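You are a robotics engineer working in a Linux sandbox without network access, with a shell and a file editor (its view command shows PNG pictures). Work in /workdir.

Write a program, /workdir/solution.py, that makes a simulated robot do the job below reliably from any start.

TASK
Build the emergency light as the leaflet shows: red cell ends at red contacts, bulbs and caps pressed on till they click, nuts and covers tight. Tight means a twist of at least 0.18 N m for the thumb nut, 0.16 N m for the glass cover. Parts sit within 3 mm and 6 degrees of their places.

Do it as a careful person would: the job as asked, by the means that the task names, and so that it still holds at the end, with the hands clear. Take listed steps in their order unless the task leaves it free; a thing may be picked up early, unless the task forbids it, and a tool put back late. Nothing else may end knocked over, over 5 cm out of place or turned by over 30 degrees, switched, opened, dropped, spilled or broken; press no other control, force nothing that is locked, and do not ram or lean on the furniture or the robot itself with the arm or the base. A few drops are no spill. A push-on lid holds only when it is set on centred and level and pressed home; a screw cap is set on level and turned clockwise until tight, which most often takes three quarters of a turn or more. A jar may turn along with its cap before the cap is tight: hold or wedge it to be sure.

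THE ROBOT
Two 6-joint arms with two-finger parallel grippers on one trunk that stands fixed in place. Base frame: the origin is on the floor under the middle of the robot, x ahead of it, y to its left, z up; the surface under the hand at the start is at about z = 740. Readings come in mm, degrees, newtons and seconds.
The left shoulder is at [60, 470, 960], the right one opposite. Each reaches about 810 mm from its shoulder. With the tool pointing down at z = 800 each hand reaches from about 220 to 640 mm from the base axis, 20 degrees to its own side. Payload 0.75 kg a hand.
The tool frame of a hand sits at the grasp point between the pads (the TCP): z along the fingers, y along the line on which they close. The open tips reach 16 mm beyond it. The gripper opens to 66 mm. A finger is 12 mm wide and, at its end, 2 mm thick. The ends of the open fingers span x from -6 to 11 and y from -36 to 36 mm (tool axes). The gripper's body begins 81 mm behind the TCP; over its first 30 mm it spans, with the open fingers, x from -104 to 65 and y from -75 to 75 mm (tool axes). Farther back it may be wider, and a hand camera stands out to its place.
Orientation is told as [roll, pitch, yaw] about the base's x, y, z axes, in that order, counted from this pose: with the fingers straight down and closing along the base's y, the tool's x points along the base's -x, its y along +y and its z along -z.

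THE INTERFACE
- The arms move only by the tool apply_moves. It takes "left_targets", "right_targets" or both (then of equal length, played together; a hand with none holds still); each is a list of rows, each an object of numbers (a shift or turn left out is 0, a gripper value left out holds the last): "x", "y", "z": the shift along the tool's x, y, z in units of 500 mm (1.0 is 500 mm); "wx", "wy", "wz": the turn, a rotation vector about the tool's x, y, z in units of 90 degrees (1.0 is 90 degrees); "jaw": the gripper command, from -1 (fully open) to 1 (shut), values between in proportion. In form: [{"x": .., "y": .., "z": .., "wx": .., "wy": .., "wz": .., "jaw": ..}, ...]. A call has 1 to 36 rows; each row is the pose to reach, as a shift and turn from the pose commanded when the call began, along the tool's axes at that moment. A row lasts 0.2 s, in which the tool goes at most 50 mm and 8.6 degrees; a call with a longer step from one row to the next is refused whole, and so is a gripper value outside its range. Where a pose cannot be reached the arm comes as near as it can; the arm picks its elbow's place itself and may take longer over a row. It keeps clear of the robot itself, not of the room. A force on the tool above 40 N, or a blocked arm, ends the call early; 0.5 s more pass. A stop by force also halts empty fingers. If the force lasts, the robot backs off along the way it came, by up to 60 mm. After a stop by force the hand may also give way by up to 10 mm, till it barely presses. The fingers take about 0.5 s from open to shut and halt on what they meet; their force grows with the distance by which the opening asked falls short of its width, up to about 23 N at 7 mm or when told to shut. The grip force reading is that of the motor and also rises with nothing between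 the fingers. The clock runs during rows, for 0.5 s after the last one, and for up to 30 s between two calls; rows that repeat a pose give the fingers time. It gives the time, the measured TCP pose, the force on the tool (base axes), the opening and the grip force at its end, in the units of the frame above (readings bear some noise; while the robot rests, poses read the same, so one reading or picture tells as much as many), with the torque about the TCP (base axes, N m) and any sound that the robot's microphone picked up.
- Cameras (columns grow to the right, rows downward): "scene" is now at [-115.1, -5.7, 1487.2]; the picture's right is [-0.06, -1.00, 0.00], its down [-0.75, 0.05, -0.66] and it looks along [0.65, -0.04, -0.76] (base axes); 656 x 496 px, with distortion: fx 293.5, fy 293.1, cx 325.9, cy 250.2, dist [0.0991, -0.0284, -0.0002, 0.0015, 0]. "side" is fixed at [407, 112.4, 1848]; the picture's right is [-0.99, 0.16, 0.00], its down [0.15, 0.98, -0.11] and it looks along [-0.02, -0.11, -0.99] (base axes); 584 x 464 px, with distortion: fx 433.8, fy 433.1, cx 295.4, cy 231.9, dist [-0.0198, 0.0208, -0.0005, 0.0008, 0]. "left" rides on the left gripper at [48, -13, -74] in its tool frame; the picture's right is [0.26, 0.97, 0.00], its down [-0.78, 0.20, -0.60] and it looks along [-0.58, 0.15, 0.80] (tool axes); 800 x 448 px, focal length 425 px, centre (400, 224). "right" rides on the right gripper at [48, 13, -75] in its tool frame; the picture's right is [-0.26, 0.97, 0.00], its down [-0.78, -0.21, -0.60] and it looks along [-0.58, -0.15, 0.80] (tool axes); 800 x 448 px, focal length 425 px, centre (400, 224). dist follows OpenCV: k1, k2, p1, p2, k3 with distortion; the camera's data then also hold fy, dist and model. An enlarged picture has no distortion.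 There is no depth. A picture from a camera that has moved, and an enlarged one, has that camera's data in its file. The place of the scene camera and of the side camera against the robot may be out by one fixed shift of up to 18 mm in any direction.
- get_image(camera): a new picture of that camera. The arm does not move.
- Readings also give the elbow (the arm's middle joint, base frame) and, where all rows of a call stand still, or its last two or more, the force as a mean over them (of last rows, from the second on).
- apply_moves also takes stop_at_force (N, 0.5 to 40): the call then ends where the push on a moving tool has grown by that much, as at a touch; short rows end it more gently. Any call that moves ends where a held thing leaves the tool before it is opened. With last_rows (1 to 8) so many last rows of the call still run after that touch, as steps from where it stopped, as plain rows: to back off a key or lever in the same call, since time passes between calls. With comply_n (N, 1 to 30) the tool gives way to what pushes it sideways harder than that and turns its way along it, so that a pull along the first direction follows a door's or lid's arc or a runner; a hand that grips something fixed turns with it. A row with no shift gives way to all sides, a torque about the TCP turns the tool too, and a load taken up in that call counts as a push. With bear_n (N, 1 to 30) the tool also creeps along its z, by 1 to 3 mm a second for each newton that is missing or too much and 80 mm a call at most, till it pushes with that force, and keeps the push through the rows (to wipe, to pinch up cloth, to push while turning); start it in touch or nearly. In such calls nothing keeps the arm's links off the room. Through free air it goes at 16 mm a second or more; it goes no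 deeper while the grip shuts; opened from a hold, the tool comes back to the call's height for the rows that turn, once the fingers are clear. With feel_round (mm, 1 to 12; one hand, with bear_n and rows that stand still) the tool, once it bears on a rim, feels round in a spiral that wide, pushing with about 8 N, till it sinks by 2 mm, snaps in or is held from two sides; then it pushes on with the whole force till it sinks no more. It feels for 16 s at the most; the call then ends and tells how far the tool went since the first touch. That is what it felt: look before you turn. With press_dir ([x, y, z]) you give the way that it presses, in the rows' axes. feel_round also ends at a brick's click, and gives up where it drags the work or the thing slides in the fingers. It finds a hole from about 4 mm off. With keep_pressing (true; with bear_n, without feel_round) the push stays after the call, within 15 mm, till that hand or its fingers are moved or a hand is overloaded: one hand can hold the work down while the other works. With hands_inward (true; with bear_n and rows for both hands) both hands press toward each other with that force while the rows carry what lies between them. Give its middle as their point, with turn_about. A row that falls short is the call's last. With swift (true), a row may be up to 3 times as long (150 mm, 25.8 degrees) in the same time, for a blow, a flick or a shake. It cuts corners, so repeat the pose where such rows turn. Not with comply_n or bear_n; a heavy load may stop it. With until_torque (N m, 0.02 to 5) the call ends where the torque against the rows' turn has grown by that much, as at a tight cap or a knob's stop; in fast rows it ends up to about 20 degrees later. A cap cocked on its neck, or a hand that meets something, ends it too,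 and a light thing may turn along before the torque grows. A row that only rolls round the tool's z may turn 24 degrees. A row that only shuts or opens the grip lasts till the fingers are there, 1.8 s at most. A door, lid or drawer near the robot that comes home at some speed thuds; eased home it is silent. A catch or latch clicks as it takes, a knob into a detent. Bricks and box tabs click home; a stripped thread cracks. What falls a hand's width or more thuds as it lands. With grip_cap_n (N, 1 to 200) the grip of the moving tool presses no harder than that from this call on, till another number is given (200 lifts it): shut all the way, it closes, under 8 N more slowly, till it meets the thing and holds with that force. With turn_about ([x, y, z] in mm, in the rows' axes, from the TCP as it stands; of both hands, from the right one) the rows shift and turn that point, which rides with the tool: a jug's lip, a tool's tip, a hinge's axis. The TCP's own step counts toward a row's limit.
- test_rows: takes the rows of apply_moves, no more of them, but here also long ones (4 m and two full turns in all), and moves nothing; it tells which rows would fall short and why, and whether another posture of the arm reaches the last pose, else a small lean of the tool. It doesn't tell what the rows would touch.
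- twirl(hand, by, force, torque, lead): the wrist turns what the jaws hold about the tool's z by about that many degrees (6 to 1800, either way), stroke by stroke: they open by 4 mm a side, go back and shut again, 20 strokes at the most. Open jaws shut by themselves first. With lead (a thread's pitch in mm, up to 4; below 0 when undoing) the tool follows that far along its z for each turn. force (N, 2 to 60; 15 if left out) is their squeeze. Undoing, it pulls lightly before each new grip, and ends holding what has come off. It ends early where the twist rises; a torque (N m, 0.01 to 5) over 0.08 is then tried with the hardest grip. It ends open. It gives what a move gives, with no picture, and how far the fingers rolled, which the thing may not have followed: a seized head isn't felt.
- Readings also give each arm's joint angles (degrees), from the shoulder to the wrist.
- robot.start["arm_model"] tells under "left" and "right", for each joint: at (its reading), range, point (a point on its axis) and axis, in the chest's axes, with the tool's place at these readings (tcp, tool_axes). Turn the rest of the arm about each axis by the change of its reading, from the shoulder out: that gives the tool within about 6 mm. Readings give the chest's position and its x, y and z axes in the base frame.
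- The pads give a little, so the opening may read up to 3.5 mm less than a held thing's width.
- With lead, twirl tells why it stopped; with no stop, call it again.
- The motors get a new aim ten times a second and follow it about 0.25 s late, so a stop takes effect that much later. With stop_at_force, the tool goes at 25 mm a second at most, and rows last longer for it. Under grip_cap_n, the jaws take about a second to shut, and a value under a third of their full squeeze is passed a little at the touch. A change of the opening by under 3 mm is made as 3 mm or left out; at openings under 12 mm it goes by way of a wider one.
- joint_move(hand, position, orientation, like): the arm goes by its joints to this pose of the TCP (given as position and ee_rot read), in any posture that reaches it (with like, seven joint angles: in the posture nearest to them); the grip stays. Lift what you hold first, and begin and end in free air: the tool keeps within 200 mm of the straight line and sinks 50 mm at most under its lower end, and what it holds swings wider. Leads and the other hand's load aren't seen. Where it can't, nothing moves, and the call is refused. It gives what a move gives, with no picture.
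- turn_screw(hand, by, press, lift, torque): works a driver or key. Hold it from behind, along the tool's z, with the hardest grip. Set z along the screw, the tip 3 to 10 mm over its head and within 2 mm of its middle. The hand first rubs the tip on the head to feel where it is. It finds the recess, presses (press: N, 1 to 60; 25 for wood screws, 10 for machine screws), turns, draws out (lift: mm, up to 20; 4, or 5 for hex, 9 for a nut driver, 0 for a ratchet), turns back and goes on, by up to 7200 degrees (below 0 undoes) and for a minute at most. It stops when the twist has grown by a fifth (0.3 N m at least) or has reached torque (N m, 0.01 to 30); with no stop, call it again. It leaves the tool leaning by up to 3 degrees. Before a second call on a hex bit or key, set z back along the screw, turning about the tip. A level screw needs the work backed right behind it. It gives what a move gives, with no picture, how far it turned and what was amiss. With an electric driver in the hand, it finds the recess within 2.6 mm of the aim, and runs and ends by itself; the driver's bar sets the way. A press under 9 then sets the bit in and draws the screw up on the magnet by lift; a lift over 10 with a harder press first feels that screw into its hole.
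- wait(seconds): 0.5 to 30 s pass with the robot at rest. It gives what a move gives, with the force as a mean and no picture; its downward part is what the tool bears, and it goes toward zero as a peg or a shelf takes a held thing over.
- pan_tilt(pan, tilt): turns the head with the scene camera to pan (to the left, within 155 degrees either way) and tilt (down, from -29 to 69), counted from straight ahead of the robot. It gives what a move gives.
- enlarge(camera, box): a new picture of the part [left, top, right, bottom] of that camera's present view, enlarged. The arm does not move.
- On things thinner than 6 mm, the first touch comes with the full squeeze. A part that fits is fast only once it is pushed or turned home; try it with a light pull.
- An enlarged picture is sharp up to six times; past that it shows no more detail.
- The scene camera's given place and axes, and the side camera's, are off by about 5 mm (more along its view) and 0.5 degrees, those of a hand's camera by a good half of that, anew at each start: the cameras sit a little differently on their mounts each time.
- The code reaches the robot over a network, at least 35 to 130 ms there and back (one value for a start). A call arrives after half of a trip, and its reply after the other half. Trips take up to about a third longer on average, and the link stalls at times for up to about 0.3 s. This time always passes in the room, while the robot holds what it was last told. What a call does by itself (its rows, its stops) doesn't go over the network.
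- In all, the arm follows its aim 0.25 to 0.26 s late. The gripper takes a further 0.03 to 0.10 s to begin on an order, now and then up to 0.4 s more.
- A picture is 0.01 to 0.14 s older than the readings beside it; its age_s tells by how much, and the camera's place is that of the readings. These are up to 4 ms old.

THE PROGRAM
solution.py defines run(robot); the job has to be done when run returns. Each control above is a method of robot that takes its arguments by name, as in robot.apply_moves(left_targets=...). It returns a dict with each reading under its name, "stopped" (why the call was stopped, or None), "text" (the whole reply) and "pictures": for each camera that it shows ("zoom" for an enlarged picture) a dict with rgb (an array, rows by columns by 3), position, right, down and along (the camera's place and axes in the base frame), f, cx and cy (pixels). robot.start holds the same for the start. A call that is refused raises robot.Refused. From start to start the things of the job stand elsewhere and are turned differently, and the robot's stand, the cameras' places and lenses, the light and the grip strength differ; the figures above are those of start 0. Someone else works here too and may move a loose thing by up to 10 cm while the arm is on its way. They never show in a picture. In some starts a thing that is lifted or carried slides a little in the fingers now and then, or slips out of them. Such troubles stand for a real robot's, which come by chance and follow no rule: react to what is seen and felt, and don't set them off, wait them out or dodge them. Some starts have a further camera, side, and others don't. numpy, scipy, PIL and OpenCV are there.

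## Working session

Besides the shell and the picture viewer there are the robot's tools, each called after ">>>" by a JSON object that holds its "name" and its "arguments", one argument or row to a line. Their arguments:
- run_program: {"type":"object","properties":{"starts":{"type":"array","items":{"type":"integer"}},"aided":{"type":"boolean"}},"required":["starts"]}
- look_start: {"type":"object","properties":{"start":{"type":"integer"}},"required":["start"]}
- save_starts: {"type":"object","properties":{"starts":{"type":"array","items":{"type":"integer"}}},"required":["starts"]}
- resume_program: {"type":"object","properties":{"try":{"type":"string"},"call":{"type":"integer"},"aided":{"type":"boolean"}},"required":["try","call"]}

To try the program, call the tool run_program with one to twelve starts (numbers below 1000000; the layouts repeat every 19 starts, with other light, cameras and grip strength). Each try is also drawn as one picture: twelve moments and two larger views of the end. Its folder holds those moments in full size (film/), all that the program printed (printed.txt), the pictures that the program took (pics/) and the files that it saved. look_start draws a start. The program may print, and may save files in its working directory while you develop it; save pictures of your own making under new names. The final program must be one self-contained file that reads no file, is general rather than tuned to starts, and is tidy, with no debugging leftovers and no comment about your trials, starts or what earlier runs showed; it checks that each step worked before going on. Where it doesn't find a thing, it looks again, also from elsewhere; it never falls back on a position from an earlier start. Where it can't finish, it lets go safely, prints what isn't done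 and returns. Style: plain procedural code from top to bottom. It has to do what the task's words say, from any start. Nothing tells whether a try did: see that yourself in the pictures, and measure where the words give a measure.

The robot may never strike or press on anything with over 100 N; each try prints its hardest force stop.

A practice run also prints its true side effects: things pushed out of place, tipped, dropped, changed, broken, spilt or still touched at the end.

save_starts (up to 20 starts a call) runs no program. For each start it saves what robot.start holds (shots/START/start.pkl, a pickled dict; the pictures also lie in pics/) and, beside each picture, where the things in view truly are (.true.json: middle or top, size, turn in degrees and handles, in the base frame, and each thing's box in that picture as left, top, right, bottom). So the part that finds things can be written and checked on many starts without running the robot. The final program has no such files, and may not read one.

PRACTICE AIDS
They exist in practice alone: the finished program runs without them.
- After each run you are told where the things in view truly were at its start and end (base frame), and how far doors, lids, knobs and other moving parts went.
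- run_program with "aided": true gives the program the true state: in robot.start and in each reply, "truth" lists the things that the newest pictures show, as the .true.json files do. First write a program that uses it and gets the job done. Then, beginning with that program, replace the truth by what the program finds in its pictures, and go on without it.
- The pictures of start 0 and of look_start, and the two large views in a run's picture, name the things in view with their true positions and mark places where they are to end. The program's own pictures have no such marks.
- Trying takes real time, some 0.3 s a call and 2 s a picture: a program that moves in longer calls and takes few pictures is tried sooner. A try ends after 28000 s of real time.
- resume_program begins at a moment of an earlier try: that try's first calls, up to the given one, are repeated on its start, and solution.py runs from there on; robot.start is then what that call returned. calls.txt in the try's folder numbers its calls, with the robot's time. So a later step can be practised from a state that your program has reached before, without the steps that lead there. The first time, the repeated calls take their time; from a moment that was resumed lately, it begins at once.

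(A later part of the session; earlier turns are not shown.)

```bash
cd /workdir && ls dev && wc -l dev/p[0-9]_*.py dev/harness.py dev/full.py && cat dev/mk.sh dev/full.py dev/harness.py
```

```text
all0.py
all1.py
base0.py
dv.py
e1.py
e10.py
e11.py
e12.py
e13.py
e14.py
e15.py
e16.py
e17.py
e18.py
e19.py
e2.py
e3.py
e4.py
e5.py
e6.py
e7.py
e8.py
e9.py
full.py
h5.py
harness.py
jl.py
kin.py
mk.sh
models0.py
mv.py
p1_robot.py
p2_vision.py
p3_shapes.py
p4_find.py
p5_room.py
p6_calib.py
p7_plan.py
p8_handle.py
p9_job.py
t1.py
t10.py
t11.py
t12.py
t13.py
t14.py
t15.py
t16.py
t17.py
t18.py
t19.py
t2.py
t20.py
t21.py
t22.py
t23.py
t24.py
t25.py
t26.py
t27.py
t28.py
t3.py
t4.py
t5.py
t6.py
t7.py
t8.py
t9.py
vis.py
  289 dev/p1_robot.py
  230 dev/p2_vision.py
   68 dev/p3_shapes.py
  155 dev/p4_find.py
  138 dev/p5_room.py
  171 dev/p6_calib.py
  180 dev/p7_plan.py
  240 dev/p8_handle.py
  103 dev/p9_job.py
   50 dev/harness.py
    5 dev/full.py
 1629 total
cd /workdir; cat dev/p[0-9]_*.py dev/harness.py dev/$1.py > solution.py; python -m pyflakes solution.py 2>/dev/null | head; python -c "import ast;ast.parse(open('/workdir/solution.py').read())"
_run, _complete = run, complete
def complete(name):
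    checkpoint(name.split()[0]); DEV['tag']=name; _complete(name)
def run(robot):
    _run(Spy(robot)); note('END', _time.time()-DEV['t0'], _time.process_time())

# ======== development harness
import json as _json, pickle as _pickle, time as _time
np.set_printoptions(precision=2, suppress=True, linewidth=200)
DEV = dict(n=0, tag='', t0=_time.time())
class Spy:
    def __init__(self, robot):
        self.robot, self.start, self.Refused = robot, robot.start, robot.Refused
    def __getattr__(self, name):
        def f(**kw):
            try:
                r = getattr(self.robot, name)(**kw)
            except self.Refused as e:
                open('log.jsonl', 'a').write(_json.dumps(dict(n=DEV['n'], name=name, refused=str(e)))+'\n'); raise
            DEV['n'] += 1
            if 'truth' in r: DEV['truth'] = r['truth']
            kw2 = {k: (dict(n=len(v), last=v[-1]) if k.endswith('_targets') else v) for k, v in kw.items()}
            open('log.jsonl', 'a').write(_json.dumps(dict(n=DEV['n'], name=name, tag=DEV['tag'], kw=kw2, aim={h: arms[h].get('aim') for h in HANDS},
                r={k: v for k, v in r.items() if k not in ('pictures', 'truth')}), default=lambda o: np.asarray(o).tolist())+'\n')
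            if name in ('get_image', 'enlarge'):
                p = r['pictures']['zoom' if name == 'enlarge' else kw['camera']]
                _pickle.dump(dict(p, rgb=cv2.imencode('.jpg', p['rgb'], [cv2.IMWRITE_JPEG_QUALITY, 97, cv2.IMWRITE_JPEG_SAMPLING_FACTOR, cv2.IMWRITE_JPEG_SAMPLING_FACTOR_444])[1], cam=kw['camera'], tag=DEV['tag'], truth=r.get('truth'), arms={h: {k: v for k, v in arms[h].items()} for h in HANDS},
                    r={k: v for k, v in (r if 'left_position' in r else world['reading']).items() if k not in ('pictures', 'text', 'truth', 'arm_model')}), open(f"p{DEV['n']:04d}.pkl", 'wb'))
            return r
        return f
def _fmt(a):
    if isinstance(a, (float, np.floating)): return '%.2f' % a
    if isinstance(a, np.ndarray): return '[' + ' '.join('%.1f' % x for x in a.ravel()) + ']'
    if isinstance(a, (list, tuple)): return '(' + ' '.join(_fmt(x) for x in a) + ')'
    return str(a)
def note(*a):
    open('notes.txt', 'a').write('%d t%.0f ' % (DEV['n'], world['reading']['time']) + ' '.join(_fmt(x) for x in a) + '\n')
def checkpoint(name):
    _pickle.dump((DEV['n'], {k: v for k, v in world.items() if k not in ('robot', 'reading')}, arms), open(f'state_{name}.pkl', 'wb')); note('CHECKPOINT', name)
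def restore(robot, path):
    n, w, a = _pickle.load(open(path, 'rb')); DEV['n'] = n
    world.update(w); world.update(robot=Spy(robot), reading=robot.start)
    for h in HANDS: arms[h].update(a[h]); arms[h].setdefault('held', None)
    world.setdefault('clicks', 0); world.setdefault('scene', world.get('cam')); take_reading(robot.start)
def tell(hand, what=''):
    r = world['reading']; note(what, 'F', np.array(r[hand + '_wrist_force']), 'M', np.array(r[hand + '_torque']) * 100, 'gap', r[hand + '_finger_gap'], r['stopped'], '|', ' '.join(l for l in r['text'].split('\n') if not l.startswith(('left_', 'right_', 'left joints', 'right joints', 'time', 'chest', 'head')))[:260])
def truth_of(hand, thing):
    hand_view(hand); T = [t for t in DEV.get('truth') or [] if thing['kind'] in t['name']]; H = [t for t in DEV.get('truth') or [] if 'housing' in t['name']]
    if T and H:
        t = min(T, key=lambda t: np.linalg.norm(np.array(t['centre']) - thing['pose'][:3, 3])); Hp = level(*H[0]['centre'][:2], 740, H[0]['yaw'])
        note('TRUTH', thing['kind'], carry(inverse(Hp), t['centre']), 'foot', t['foot_top_z'][0] - 740, t['foot_top_z'][1] - 740, 'yaw', t['yaw'] - H[0]['yaw'], 'tilt', t['tilt'])
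def restore_at(robot, run, state, call):
    restore(robot, f'/workdir/runs/{run}/state_{state}.pkl'); DEV['n'] = call
    d = next(d for d in map(_json.loads, open(f'/workdir/runs/{run}/log.jsonl')) if d['n'] == call + 1)
    for h in HANDS: arms[h]['aim'] = np.array(d['aim'][h])
```

```bash
cd /workdir && cat dev/p1_robot.py dev/p2_vision.py
```

```text
import cv2
import numpy as np
from scipy.optimize import least_squares
from scipy.spatial.transform import Rotation as Rot

# ---------------------------------------------------------------- poses and kinematics

HANDS = ('left', 'right')
SIDE = {'left': 1.0, 'right': -1.0}
SHOULDER = {hand: np.array([60.0, 470.0 * SIDE[hand], 960.0]) for hand in HANDS}
UPPER_ARM, FOREARM, PALM, ELBOW_BEND = 305.83, 300.05, 199.7, 11.22
TABLE_Z = 740.0
UP = np.array([0.0, 0.0, 1.0])
FINGERS_DOWN = np.diag([-1.0, 1.0, -1.0])

world = {}
arms = {hand: {} for hand in HANDS}


class Trouble(Exception):
    """A step has not worked."""


def turn(x=0.0, y=0.0, z=0.0):
    """The rotation matrix of a rotation vector in degrees."""
    return cv2.Rodrigues(np.radians([float(x), float(y), float(z)]))[0]


def turn_of(R):
    return Rot.from_matrix(R).as_rotvec(degrees=True)


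def frame(R=np.eye(3), p=(0, 0, 0)):
    T = np.eye(4)
    T[:3, :3], T[:3, 3] = R, p
    return T


def level(x, y, z, yaw=0.0):
    return frame(turn(z=yaw), (x, y, z))


def heading(T):
    return np.degrees(np.arctan2(T[1, 0] - T[0, 1], T[0, 0] + T[1, 1]))


def inverse(T):
    return frame(T[:3, :3].T, -T[:3, :3].T @ T[:3, 3])


def carry(T, points):
    return np.asarray(points, float) @ T[:3, :3].T + T[:3, 3]


def nudged(T, change):
    """A pose shifted (mm) and turned (degrees) along and about the base's axes."""
    return frame(turn(*change[3:]) @ T[:3, :3], T[:3, 3] + change[:3])


def shifted(T, shift):
    return frame(T[:3, :3], T[:3, 3] + shift)


def gap_between(T, other):
    """The change that nudges the other pose into T."""
    return np.r_[T[:3, 3] - other[:3, 3], turn_of(T[:3, :3] @ other[:3, :3].T)]


def forward(hand, q):
    s = SIDE[hand]
    swing = turn(z=-s * q[0])
    upper, fore = swing @ turn(y=q[1] + ELBOW_BEND), swing @ turn(y=q[1] + q[2])
    R = fore @ turn(z=-s * q[3]) @ turn(y=q[4]) @ turn(z=-s * q[5])
    return frame(R, SHOULDER[hand] + upper[:, 2] * UPPER_ARM + fore[:, 2] * FOREARM + R[:, 2] * PALM)


def backward(hand, T):
    s = SIDE[hand]
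    wrist = T[:3, 3] - T[:3, 2] * PALM - SHOULDER[hand]
    bend = np.arccos(np.clip((wrist @ wrist - UPPER_ARM ** 2 - FOREARM ** 2) / (2 * UPPER_ARM * FOREARM), -1, 1))
    swing = np.arctan2(wrist[1], wrist[0])
    lean = np.arctan2(np.hypot(*wrist[:2]), wrist[2]) - np.arctan2(FOREARM * np.sin(bend), UPPER_ARM + FOREARM * np.cos(bend))
    M = (turn(z=np.degrees(swing)) @ turn(y=np.degrees(lean + bend))).T @ T[:3, :3]
    q = [-s * swing, lean, bend, -s * np.arctan2(M[1, 2], M[0, 2]), np.arccos(np.clip(M[2, 2], -1, 1)), -s * np.arctan2(M[2, 1], -M[2, 0])]
    return np.degrees(q) + (0, -ELBOW_BEND, ELBOW_BEND, 0, 0, 0)


def levers(hand, q, point=(0, 0, 0)):
    """How a point that rides with the tool shifts and turns for one degree of each joint."""
    ride = frame(p=point)
    return np.array([gap_between(forward(hand, q + 0.01 * e) @ ride, forward(hand, q) @ ride) / 0.01 for e in np.eye(6)]).T


def true_pose(hand, q, trim=None):
    """Where the tool truly is at these joint readings. The trim holds six joint offsets and a shift of the shoulder."""
    trim = arms[hand]['trim'] if trim is None else trim
    return shifted(forward(hand, q + trim[:6]), trim[6:9])


def camera_mount(hand, trim=None):
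    trim = arms[hand]['trim'] if trim is None else trim
    return nudged(arms[hand]['mount'], trim[9:])


def joints_for(hand, T):
    trim = arms[hand]['trim']
    return backward(hand, shifted(T, -trim[6:9])) - trim[:6]


def reachable(hand, T):
    q = joints_for(hand, T)
    return bool((q > (-100, -40, 30, -85, 12, -168)).all() and (q < (100, 69, 160, 85, 120, 168)).all())


# ---------------------------------------------------------------- moving the arms

STIFFNESS = np.array([0.75, 4.6, 4.0, 1.36, 0.65, 0.18])  # N m for each degree that a joint stays off its aim


def ask(control, **arguments):
    reply = getattr(world['robot'], control)(**arguments)
    if 'left_position' in reply:
        take_reading(reply)
    return reply


def take_reading(reply):
    """Notes the joint readings, made finer by the reading of the tool's pose, and any click."""
    world['reading'] = reply
    world['clicks'] += 'snap' in str(reply.get('heard'))
    weight = np.array([0.5, 0.5, 0.5, 1, 1, 1])
    for hand in HANDS:
        q = np.delete(reply[hand + '_joint angles'], 2)
        J = levers(hand, q) * weight[:, None]
        arms[hand]['q'] = q + np.linalg.solve(J.T @ J + np.eye(6), J.T @ (gap_between(read_pose(hand), forward(hand, q)) * weight))


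def read_pose(hand):
    angles = world['reading'][hand + '_ee_rot']
    return frame(Rot.from_euler('xyz', angles, degrees=True).as_matrix() @ FINGERS_DOWN, world['reading'][hand + '_position'])


def joints(hand):
    return arms[hand]['q']


def tool(hand):
    return true_pose(hand, joints(hand))


def opening(hand):
    return world['reading'][hand + '_finger_gap']


def play_of(hand, q):
    """By how much each joint stays off its aim when it turns up and when it turns down: sag, less or plus friction."""
    outward = forward(hand, q)[:3, 2] @ turn(z=-SIDE[hand] * q[0])[:, 0]
    elbow_load = np.sin(np.radians(q[1] + q[2])) + 0.4 * outward
    shoulder_load = np.sin(np.radians(q[1] + ELBOW_BEND)) + 0.7 * elbow_load
    return (np.array([-0.15, 0.2 * shoulder_load, 0.0, -0.1, -0.24, -0.15]),
            np.array([0.15, 1.4 * shoulder_load, 0.9 * elbow_load, 0.1, 0.16, 0.15]))


def resting_aim(hand):
    """The aim under which no joint is about to slip either way."""
    return joints(hand) - np.mean(play_of(hand, joints(hand)), 0)


def infer_aim(hand, before):
    """In free air a joint rests within its play, and at its edge if it has just turned. That keeps the noted aim true."""
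    q = joints(hand)
    rising, falling = play_of(hand, q)
    lag = np.clip(q - arms[hand]['aim'], rising, falling)
    moved = np.clip((np.abs(q - before) - 0.1) / 0.4, 0, 0.8)
    arms[hand]['aim'] = q - lag - (np.where(q > before, rising, falling) - lag) * moved


def send(hand, rows, aim, gap=None, **options):
    """Plays rows that end at the given aim; gives the reply."""
    if gap is not None:
        rows = [dict(row, jaw=float(np.clip(1 - gap / 33, -1, 1))) for row in rows]
    reply = ask('apply_moves', **{hand + '_targets': rows}, **options)
    astray = reply['stopped'] or 'out of reach' in reply['text'] or 'bear_n' in options
    arms[hand]['aim'] = joints(hand) if astray else np.array(aim)
    return reply


def play(hand, path, gap=None, **options):
    """Sends the arm's aim through a list of joint angles."""
    steps = [inverse(forward(hand, arms[hand]['aim'])) @ forward(hand, q) for q in path]
    rows = [dict(zip(('x', 'y', 'z', 'wx', 'wy', 'wz'), np.r_[T[:3, 3] / 500, turn_of(T[:3, :3]) / 90].tolist())) for T in steps]
    return send(hand, rows, path[-1], gap, **options)


def joint_path(hand, last, stride):
    """Even steps from the present aim to another one, the last of them twice."""
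    first = arms[hand]['aim']
    count = rows_needed(hand, first, last, stride)
    return [first + (last - first) * (i + 1) / count for i in range(count)] + [last]


def rows_needed(hand, first, last, stride):
    poses = [forward(hand, first + (last - first) * s) for s in np.linspace(0, 1, 9)]
    steps = np.array([gap_between(a, b) for a, b in zip(poses, poses[1:])])
    return int(8 * max(np.linalg.norm(steps[:, :3], axis=1).max() / stride, np.linalg.norm(steps[:, 3:], axis=1).max() / 8)) + 1


def travel(hand, T, gap=None):
    """A long move through free air, joint by joint."""
    goal, before = joints_for(hand, T), joints(hand)
    path = joint_path(hand, goal - np.where(goal > before, *play_of(hand, goal)), 42)
    for i in range(0, len(path), 36):
        if play(hand, path[i:i + 36], gap)['stopped']:
            raise Trouble(f'the {hand} hand was stopped on its way')
    infer_aim(hand, before)


def slide(hand, T, gap=None, stride=20.0, free=True):
    """A short straight move that takes up the play of each joint as it goes. Unless free, it may end in touch."""
    before = now = joints(hand)
    start = tool(hand)
    change = gap_between(T, start)
    count = min(int(max(np.linalg.norm(change[:3]) / stride, np.linalg.norm(change[3:]) / 5)) + 1, 35)
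    path, lag = [], now - arms[hand]['aim']
    for i in range(count):
        q = joints_for(hand, nudged(start, change * (i + 1) / count))
        lag = lag + (np.where(q > now, *play_of(hand, q)) - lag) * np.clip(np.abs(q - now) / 0.15, 0, 0.9)
        path.append(q - lag)
        now = q
    if play(hand, path + path[-1:], gap)['stopped']:
        raise Trouble(f'the {hand} hand was stopped')
    if free:
        infer_aim(hand, before)


def settle(hand, T, within, tries):
    """Corrects the tool's place until the readings say that it is there."""
    for _ in range(tries):
        if np.linalg.norm(gap_between(T, tool(hand)) * (1, 1, 0.6, 1, 1, 1)) < within:
            return
        slide(hand, T)


def tow(hand, T):
    """Moves the tool against a drag: each joint's aim runs ahead by as much as that takes."""
    for _ in range(40):
        miss = gap_between(T, tool(hand))
        if np.linalg.norm(miss[:2]) < 4:
            break
        step = joints_for(hand, nudged(tool(hand), miss * min(0.7, 25 / np.linalg.norm(miss[:3])))) - joints(hand)
        if play(hand, joint_path(hand, arms[hand]['aim'] + step, 8))['stopped']:
            break
    relax(hand)


def bear_down(hand, point, force):
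    """Presses straight down with a point of the tool: each joint's aim is set off by as much as its share of the load takes."""
    torques = -force * np.degrees(levers(hand, joints(hand) + arms[hand]['trim'][:6], point)[2]) / 1000
    play(hand, joint_path(hand, resting_aim(hand) + torques / STIFFNESS, 10) + [resting_aim(hand) + torques / STIFFNESS])


def relax(hand):
    play(hand, joint_path(hand, resting_aim(hand), 15))


def roll(hand, by, step, sink=0.0, **options):
    """Rolls the tool clockwise by so many degrees, while it sinks along its axis."""
    shares = np.linspace(0, 1, int(abs(by) / step) + 2)[1:]
    aim = backward(hand, forward(hand, arms[hand]['aim']) @ frame(p=sink * UP)) - np.eye(6)[5] * SIDE[hand] * by
    return send(hand, [dict(wz=by * share / 90, z=sink * share / 500) for share in shares.tolist()], aim, **options)


def set_jaws(hand, gap):
    play(hand, [arms[hand]['aim']] * 3, gap)
    return opening(hand)


def wake(robot):
    """Reads how the cameras sit on the hands; they are trimmed later."""
    world.update(robot=robot, scene=robot.start['pictures']['scene'], scene_shift=np.zeros(3), things=[], clicks=0)
    take_reading(robot.start)
    for hand in HANDS:
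        picture = robot.start['pictures'][hand]
        arms[hand].update(trim=np.zeros(15), mount=inverse(read_pose(hand)) @ camera_pose(picture), aim=resting_aim(hand), held=None)


def camera_pose(picture):
    axes = np.c_[picture['right'], picture['down'], picture['along']]
    return frame(Rot.from_matrix(axes).as_matrix(), picture['position'])


# ---------------------------------------------------------------- fitting shapes to pictures

# Materials, with their usual colours on a face that looks up and on one that looks sideways.
TABLE, ORANGE, FLOOR, BLACK, RED, GREEN, BLUE, STEEL, BRASS, WHITE, YELLOW, GLASS, MIRROR, SHADE, HIDDEN = range(15)
COLOURS = np.array([
    [(75, 130, 175), (60, 105, 145)], [(225, 165, 55), (150, 98, 30)], [(175, 175, 172), (120, 120, 118)],
    [(42, 42, 42), (24, 24, 26)], [(205, 48, 42), (150, 32, 28)], [(50, 160, 65), (35, 115, 45)],
    [(48, 72, 175), (22, 38, 105)], [(200, 200, 205), (120, 115, 110)], [(225, 185, 70), (105, 95, 30)],
    [(215, 215, 210), (150, 152, 152)], [(215, 195, 50), (150, 135, 35)], [(75, 88, 85), (60, 70, 68)],
    [(70, 115, 160), (70, 115, 160)], [(40, 50, 60), (40, 55, 72)], [(30, 30, 30), (30, 30, 30)]], np.float32)


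def box(material, x, y, z0, z1, half_x, half_y):
    return (0, x, y, z0, z1, half_x, half_y, material)


def tube(material, x, y, z0, z1, outer, inner=0.0):
    return (1, x, y, z0, z1, outer, inner, material)


def features(rgb):
    """Brightness and two hues, such that exposure shifts only the first."""
    c = np.log(np.asarray(rgb, np.float32) + 14)
    return np.stack([c.mean(-1) * 0.8, c[..., 0] - c[..., 1], c[..., 1] - c[..., 2]], -1)


def table_gain(rgb):
    """How bright a picture is, and how it is tinged, judged by the blue table top."""
    small = rgb[::4, ::4].reshape(-1, 3).astype(float) + 1
    red, green, blue = small.T
    table = small[(blue > 70) & (blue > 1.12 * green) & (green > 1.2 * red) & (blue < 1.75 * green) & (green < 2.6 * red)]
    if len(table) < 150:
        return np.ones(3)
    gain = np.median(table[table[:, 1] >= np.percentile(table[:, 1], 30)], 0) / COLOURS[TABLE, 0]
    return gain[1] * (gain / gain[1]) ** 0.5


def make_view(rgb, T, f, centre, gain=None):
    """A picture with its camera and the tints that the materials have in its light."""
    gain = table_gain(rgb) if gain is None else gain
    return dict(T=T, f=f, c=np.array(centre, float), rgb=rgb, tint=features(rgb), gain=gain,
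                tints=features(np.minimum(COLOURS * gain, 252)), blind=[], margin=5)


def project(view, points):
    local = carry(inverse(view['T']), points)
    return local[..., :2] / np.maximum(local[..., 2:], 1.0) * view['f'] + view['c']


def rays(view, pixels):
    flat = (np.asarray(pixels, float) - view['c']) / view['f']
    return np.concatenate([flat, np.ones(flat.shape[:-1] + (1,))], -1) @ view['T'][:3, :3].T


def on_level(view, pixels, z):
    """The points at height z that the pixels show."""
    D, eye = rays(view, pixels), view['T'][:3, 3]
    return eye + D * (z - eye[2]) / np.minimum(D[..., 2:], -0.05)


def cast(view, things, pixels):
    """What the given pixels show of things = [(solids, pose)]: depth, material, side face or not, thing."""
    D0 = rays(view, pixels)
    depth = np.full(len(D0), np.inf)
    material, side, owner = np.full(len(D0), TABLE), np.zeros(len(D0), int), np.full(len(D0), -1)
    for number, (solids, T) in enumerate(things):
        eye, D = carry(inverse(T), view['T'][:3, 3]), D0 @ T[:3, :3] + 1e-12
        flat = D[:, 0] ** 2 + D[:, 1] ** 2
        for is_round, x, y, z0, z1, a, b, stuff in solids:
            ox, oy = eye[0] - x, eye[1] - y
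            ta, tb = (z0 - eye[2]) / D[:, 2], (z1 - eye[2]) / D[:, 2]
            cap_in, cap_out = np.minimum(ta, tb), np.maximum(ta, tb)
            if is_round:
                mid = -(ox * D[:, 0] + oy * D[:, 1]) / flat
                miss = ox * ox + oy * oy - mid * mid * flat
                half = np.sqrt(np.maximum(a * a - miss, 0) / flat)
                wall_in, wall_out = mid - half, mid + half
            else:
                cx, cy = -ox / D[:, 0], -oy / D[:, 1]
                hx, hy = a / np.abs(D[:, 0]), b / np.abs(D[:, 1])
                wall_in, wall_out = np.maximum(cx - hx, cy - hy), np.minimum(cx + hx, cy + hy)
            t, out = np.maximum(cap_in, wall_in), np.minimum(cap_out, wall_out)
            if is_round and b > 0:
                half = np.sqrt(np.maximum(b * b - miss, 0) / flat)
                t = np.where(np.abs(t - mid) < half, mid + half, t)
            hit = (t < out) & (t > 0) & (t < depth)
            depth[hit], material[hit], owner[hit] = t[hit], int(stuff), number
            side[hit] = t[hit] > cap_in[hit]
    for hull in view['blind']:
        edge = np.roll(hull, -1, 0) - hull
        offset = pixels[:, None, :] - hull
        inside = (edge[:, 0] * offset[..., 1] - edge[:, 1] * offset[..., 0] > -view['margin'] * np.linalg.norm(edge, axis=1)).all(1)
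        material[inside] = HIDDEN
    height, width = view['tint'].shape[:2]
    material[(pixels < 2).any(1) | (pixels[:, 0] > width - 3) | (pixels[:, 1] > height - 3)] = HIDDEN
    return depth, material, side, owner


def outline(solids, eye, step):
    """Points on the edges and round silhouettes of the solids, with their tangents."""
    points, tangents, recipe = [], [], []
    def line(a, b, k):
        a, b = np.array(a, float), np.array(b, float)
        n = int(np.linalg.norm(b - a) / step + 0.6)
        if n:
            points.append(a + np.outer((np.arange(n) + 0.5) / n, b - a))
            tangents.append(np.tile((b - a) / np.linalg.norm(b - a), (n, 1)))
            recipe.append(np.full(n, k))
    for k, (is_round, x, y, z0, z1, a, b, _) in enumerate(solids):
        levels = (z0, z1) if z1 - z0 > 0.3 else (z1,)
        if is_round:
            for radius in (a, b) if b > 0 else (a,):
                n = max(10, int(6.3 * radius / step))
                c, s = np.cos(np.arange(n) * 2 * np.pi / n), np.sin(np.arange(n) * 2 * np.pi / n)
                for z in levels:
                    points.append(np.c_[x + radius * c, y + radius * s, np.full(n, z)])
                    tangents.append(np.c_[-s, c, np.zeros(n)])
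                    recipe.append(np.full(n, k))
            away = np.hypot(eye[0] - x, eye[1] - y)
            for sign in (-1, 1) if away > a else ():
                angle = np.arctan2(eye[1] - y, eye[0] - x) + sign * np.arccos(a / away)
                px, py = x + a * np.cos(angle), y + a * np.sin(angle)
                line((px, py, z0), (px, py, z1), k)
        else:
            corners = [(x - a, y - b), (x + a, y - b), (x + a, y + b), (x - a, y + b)]
            for first, second in zip(corners, corners[1:] + corners[:1]):
                line(first + (z0,), first + (z1,), k)
                for z in levels:
                    line(first + (z,), second + (z,), k)
    return np.concatenate(points), np.concatenate(tangents), np.concatenate(recipe)


def visible_edges(view, solids, T, others, spacing=6.0):
    """The edge points of a thing that the view shows, their normals in the picture and the colours on their two sides."""
    eye = carry(inverse(T), view['T'][:3, 3])
    points, tangents, recipe = outline(solids, eye, spacing * np.linalg.norm(eye) / view['f'])
    pixels = project(view, carry(T, points))
    keep = ((pixels > 0) & (pixels < view['tint'].shape[1::-1])).all(1)
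    points, tangents, pixels, recipe = points[keep], tangents[keep], pixels[keep], recipe[keep]
    along = project(view, carry(T, points + 0.1 * tangents)) - pixels
    normals = along[:, ::-1] * (1, -1) / (np.linalg.norm(along, axis=1)[:, None] + 1e-9)
    probes = np.concatenate([pixels + d * normals for d in (-0.15, 0.15, -2.0, 2.0)])
    depth, material, side, _ = (a.reshape(4, -1) for a in cast(view, [(solids, T)] + list(others), probes))
    own = carry(inverse(view['T']), carry(T, points))[:, 2]
    slack = 1.0 + 3.5 * solids[recipe, 0] * np.abs(tangents[:, 2])
    keep = (np.abs(depth[:2] - own).min(0) < slack) & (depth[:2].min(0) > own - slack) & (material != HIDDEN).all(0)
    keep &= (material[0] != material[1]) & (material[:2] == material[2:]).all(0)
    keep &= np.linalg.norm(along, axis=1) > 0.03 * view['f'] / own
    return points[keep], normals[keep], view['tints'][material[2], side[2]][keep], view['tints'][material[3], side[3]][keep], recipe[keep]


def sample(image, pixels):
    return cv2.remap(image, pixels.astype(np.float32), None, cv2.INTER_LINEAR, borderMode=cv2.BORDER_REPLICATE)


def edge_strength(before, after, tint_a, tint_b):
    """From 0 to 1: how much the colours on two sides of a place look like the edge between two tints.

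    Shadows and glints upset brightness, so a clear change of hue counts by itself too.
    """
    best = 0
    for weight in np.float32([(1, 1, 1), (0.12, 1, 1)]):
        wanted, step = (tint_b - tint_a) * weight, (after - before) * weight
        size = np.maximum(np.linalg.norm(wanted, axis=-1), 0.25)
        rise = np.maximum((step * wanted).sum(-1), 0) / size
        best = np.maximum(best, np.tanh(rise / size * 1.6) * (rise / (np.linalg.norm(step, axis=-1) + 0.03)) ** 2)
    stray = (((before - tint_a) * (0.5, 1, 1)) ** 2 + ((after - tint_b) * (0.5, 1, 1)) ** 2).sum(-1)
    return best * np.exp(-stray * 0.9)


def find_edges(view, pixels, normals, tint_a, tint_b, reach):
    """Looks across each expected edge for the real one; gives its offset in pixels and its strength."""
    offsets = np.arange(-reach - 3, reach + 3.1, 0.5)
    along = normals[:, None, ::-1] * (1, -1)
    line = pixels[:, None] + normals[:, None] * offsets[:, None]
    strip = sum(sample(view['rgb'], line + d * along).astype(np.float32) for d in (-1.2, 0, 1.2)) / 3
    tint = features(strip)
    strength = edge_strength(tint[:, :-8], tint[:, 8:], tint_a[:, None], tint_b[:, None])
    slope = np.linalg.norm(strip[:, 6:-2] - strip[:, 2:-6], axis=-1)
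    offsets = offsets[4:-4]
    peak = (slope[:, 1:-1] >= slope[:, :-2]) & (slope[:, 1:-1] > slope[:, 2:])
    score = peak * strength[:, 1:-1] * np.exp(-0.5 * (offsets[1:-1] / (1.3 * reach)) ** 2)
    row, best = np.arange(len(pixels)), score.argmax(1) + 1
    low, top, high = slope[row, best - 1], slope[row, best], slope[row, best + 1]
    shift = np.clip(0.5 * (high - low) / np.maximum(2 * top - low - high, 1e-6), -0.5, 0.5)
    return offsets[best] + 0.5 * shift, strength[row, best] * peak[row, best - 1]


def shift_search(view, solids, T, others, reach, stride, most=200):
    """Slides the expected edges over the picture, up to reach pixels; gives the best match and the pose for it."""
    points, normals, tint_a, tint_b, _ = visible_edges(view, solids, T, others, 4.0)
    if len(points) < 8:
        return 0.0, T
    pick = np.linspace(0, len(points) - 1, min(len(points), most)).astype(int)
    pixels, gap = project(view, carry(T, points[pick])), normals[pick] * (0.8 + 0.6 * stride)
    line = np.arange(-reach, reach + 0.1, stride)
    shifts = np.stack(np.meshgrid(line, line), -1).reshape(-1, 1, 2)
    before, after = sample(view['tint'], pixels - gap + shifts), sample(view['tint'], pixels + gap + shifts)
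    score = edge_strength(before, after, tint_a[pick], tint_b[pick]).mean(1)
    middle = carry(T, points[pick].mean(0))
    moved = on_level(view, project(view, middle) + shifts[score.argmax(), 0], middle[2])
    return float(score.max()), shifted(T, moved - middle)


def fit(views, solids, T, others=(), spread=(20, 20, 20, 5, 5, 5), reaches=(12, 6, 3), prior=None, spacing=5.0):
    """Moves a shape till its edges lie on those in the views; gives the pose, the share of edges found and how well they fix it."""
    prior, spread = T if prior is None else prior, np.array(spread, float)
    for reach in reaches:
        found = []
        for view in views:
            points, normals, tint_a, tint_b, _ = visible_edges(view, solids, T, others, spacing)
            if len(points):
                pixels = project(view, carry(T, points))
                offset, strength = find_edges(view, pixels, normals, tint_a, tint_b, reach)
                found.append((view, points, normals, (pixels * normals).sum(1) + offset, strength))
        if sum(len(f[1]) for f in found) < 12:
            return prior, 0.0, np.zeros((6, 6))
        strength = np.concatenate([f[4] for f in found])

        def misfit(pose):
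            return np.concatenate([(project(v, carry(pose, p)) * n).sum(1) - at for v, p, n, at, _ in found])
        for scale in np.geomspace(reach * 0.6, max(0.7, reach * 0.15), 5):
            miss = misfit(T)
            J = np.stack([(misfit(nudged(T, 0.01 * e)) - miss) / 0.01 for e in np.eye(6)], 1)
            weight = strength / (1 + (miss / scale) ** 2) ** 2 / (3 * scale) ** 2
            firmness = J.T * weight @ J
            T = nudged(T, -np.linalg.solve(firmness + np.diag(spread ** -2), J.T * weight @ miss + gap_between(T, prior) / spread ** 2))
    return T, float(np.sum((np.abs(misfit(T)) < 1.5) & (strength > 0.15)) / (len(strength) + 4)), firmness
```

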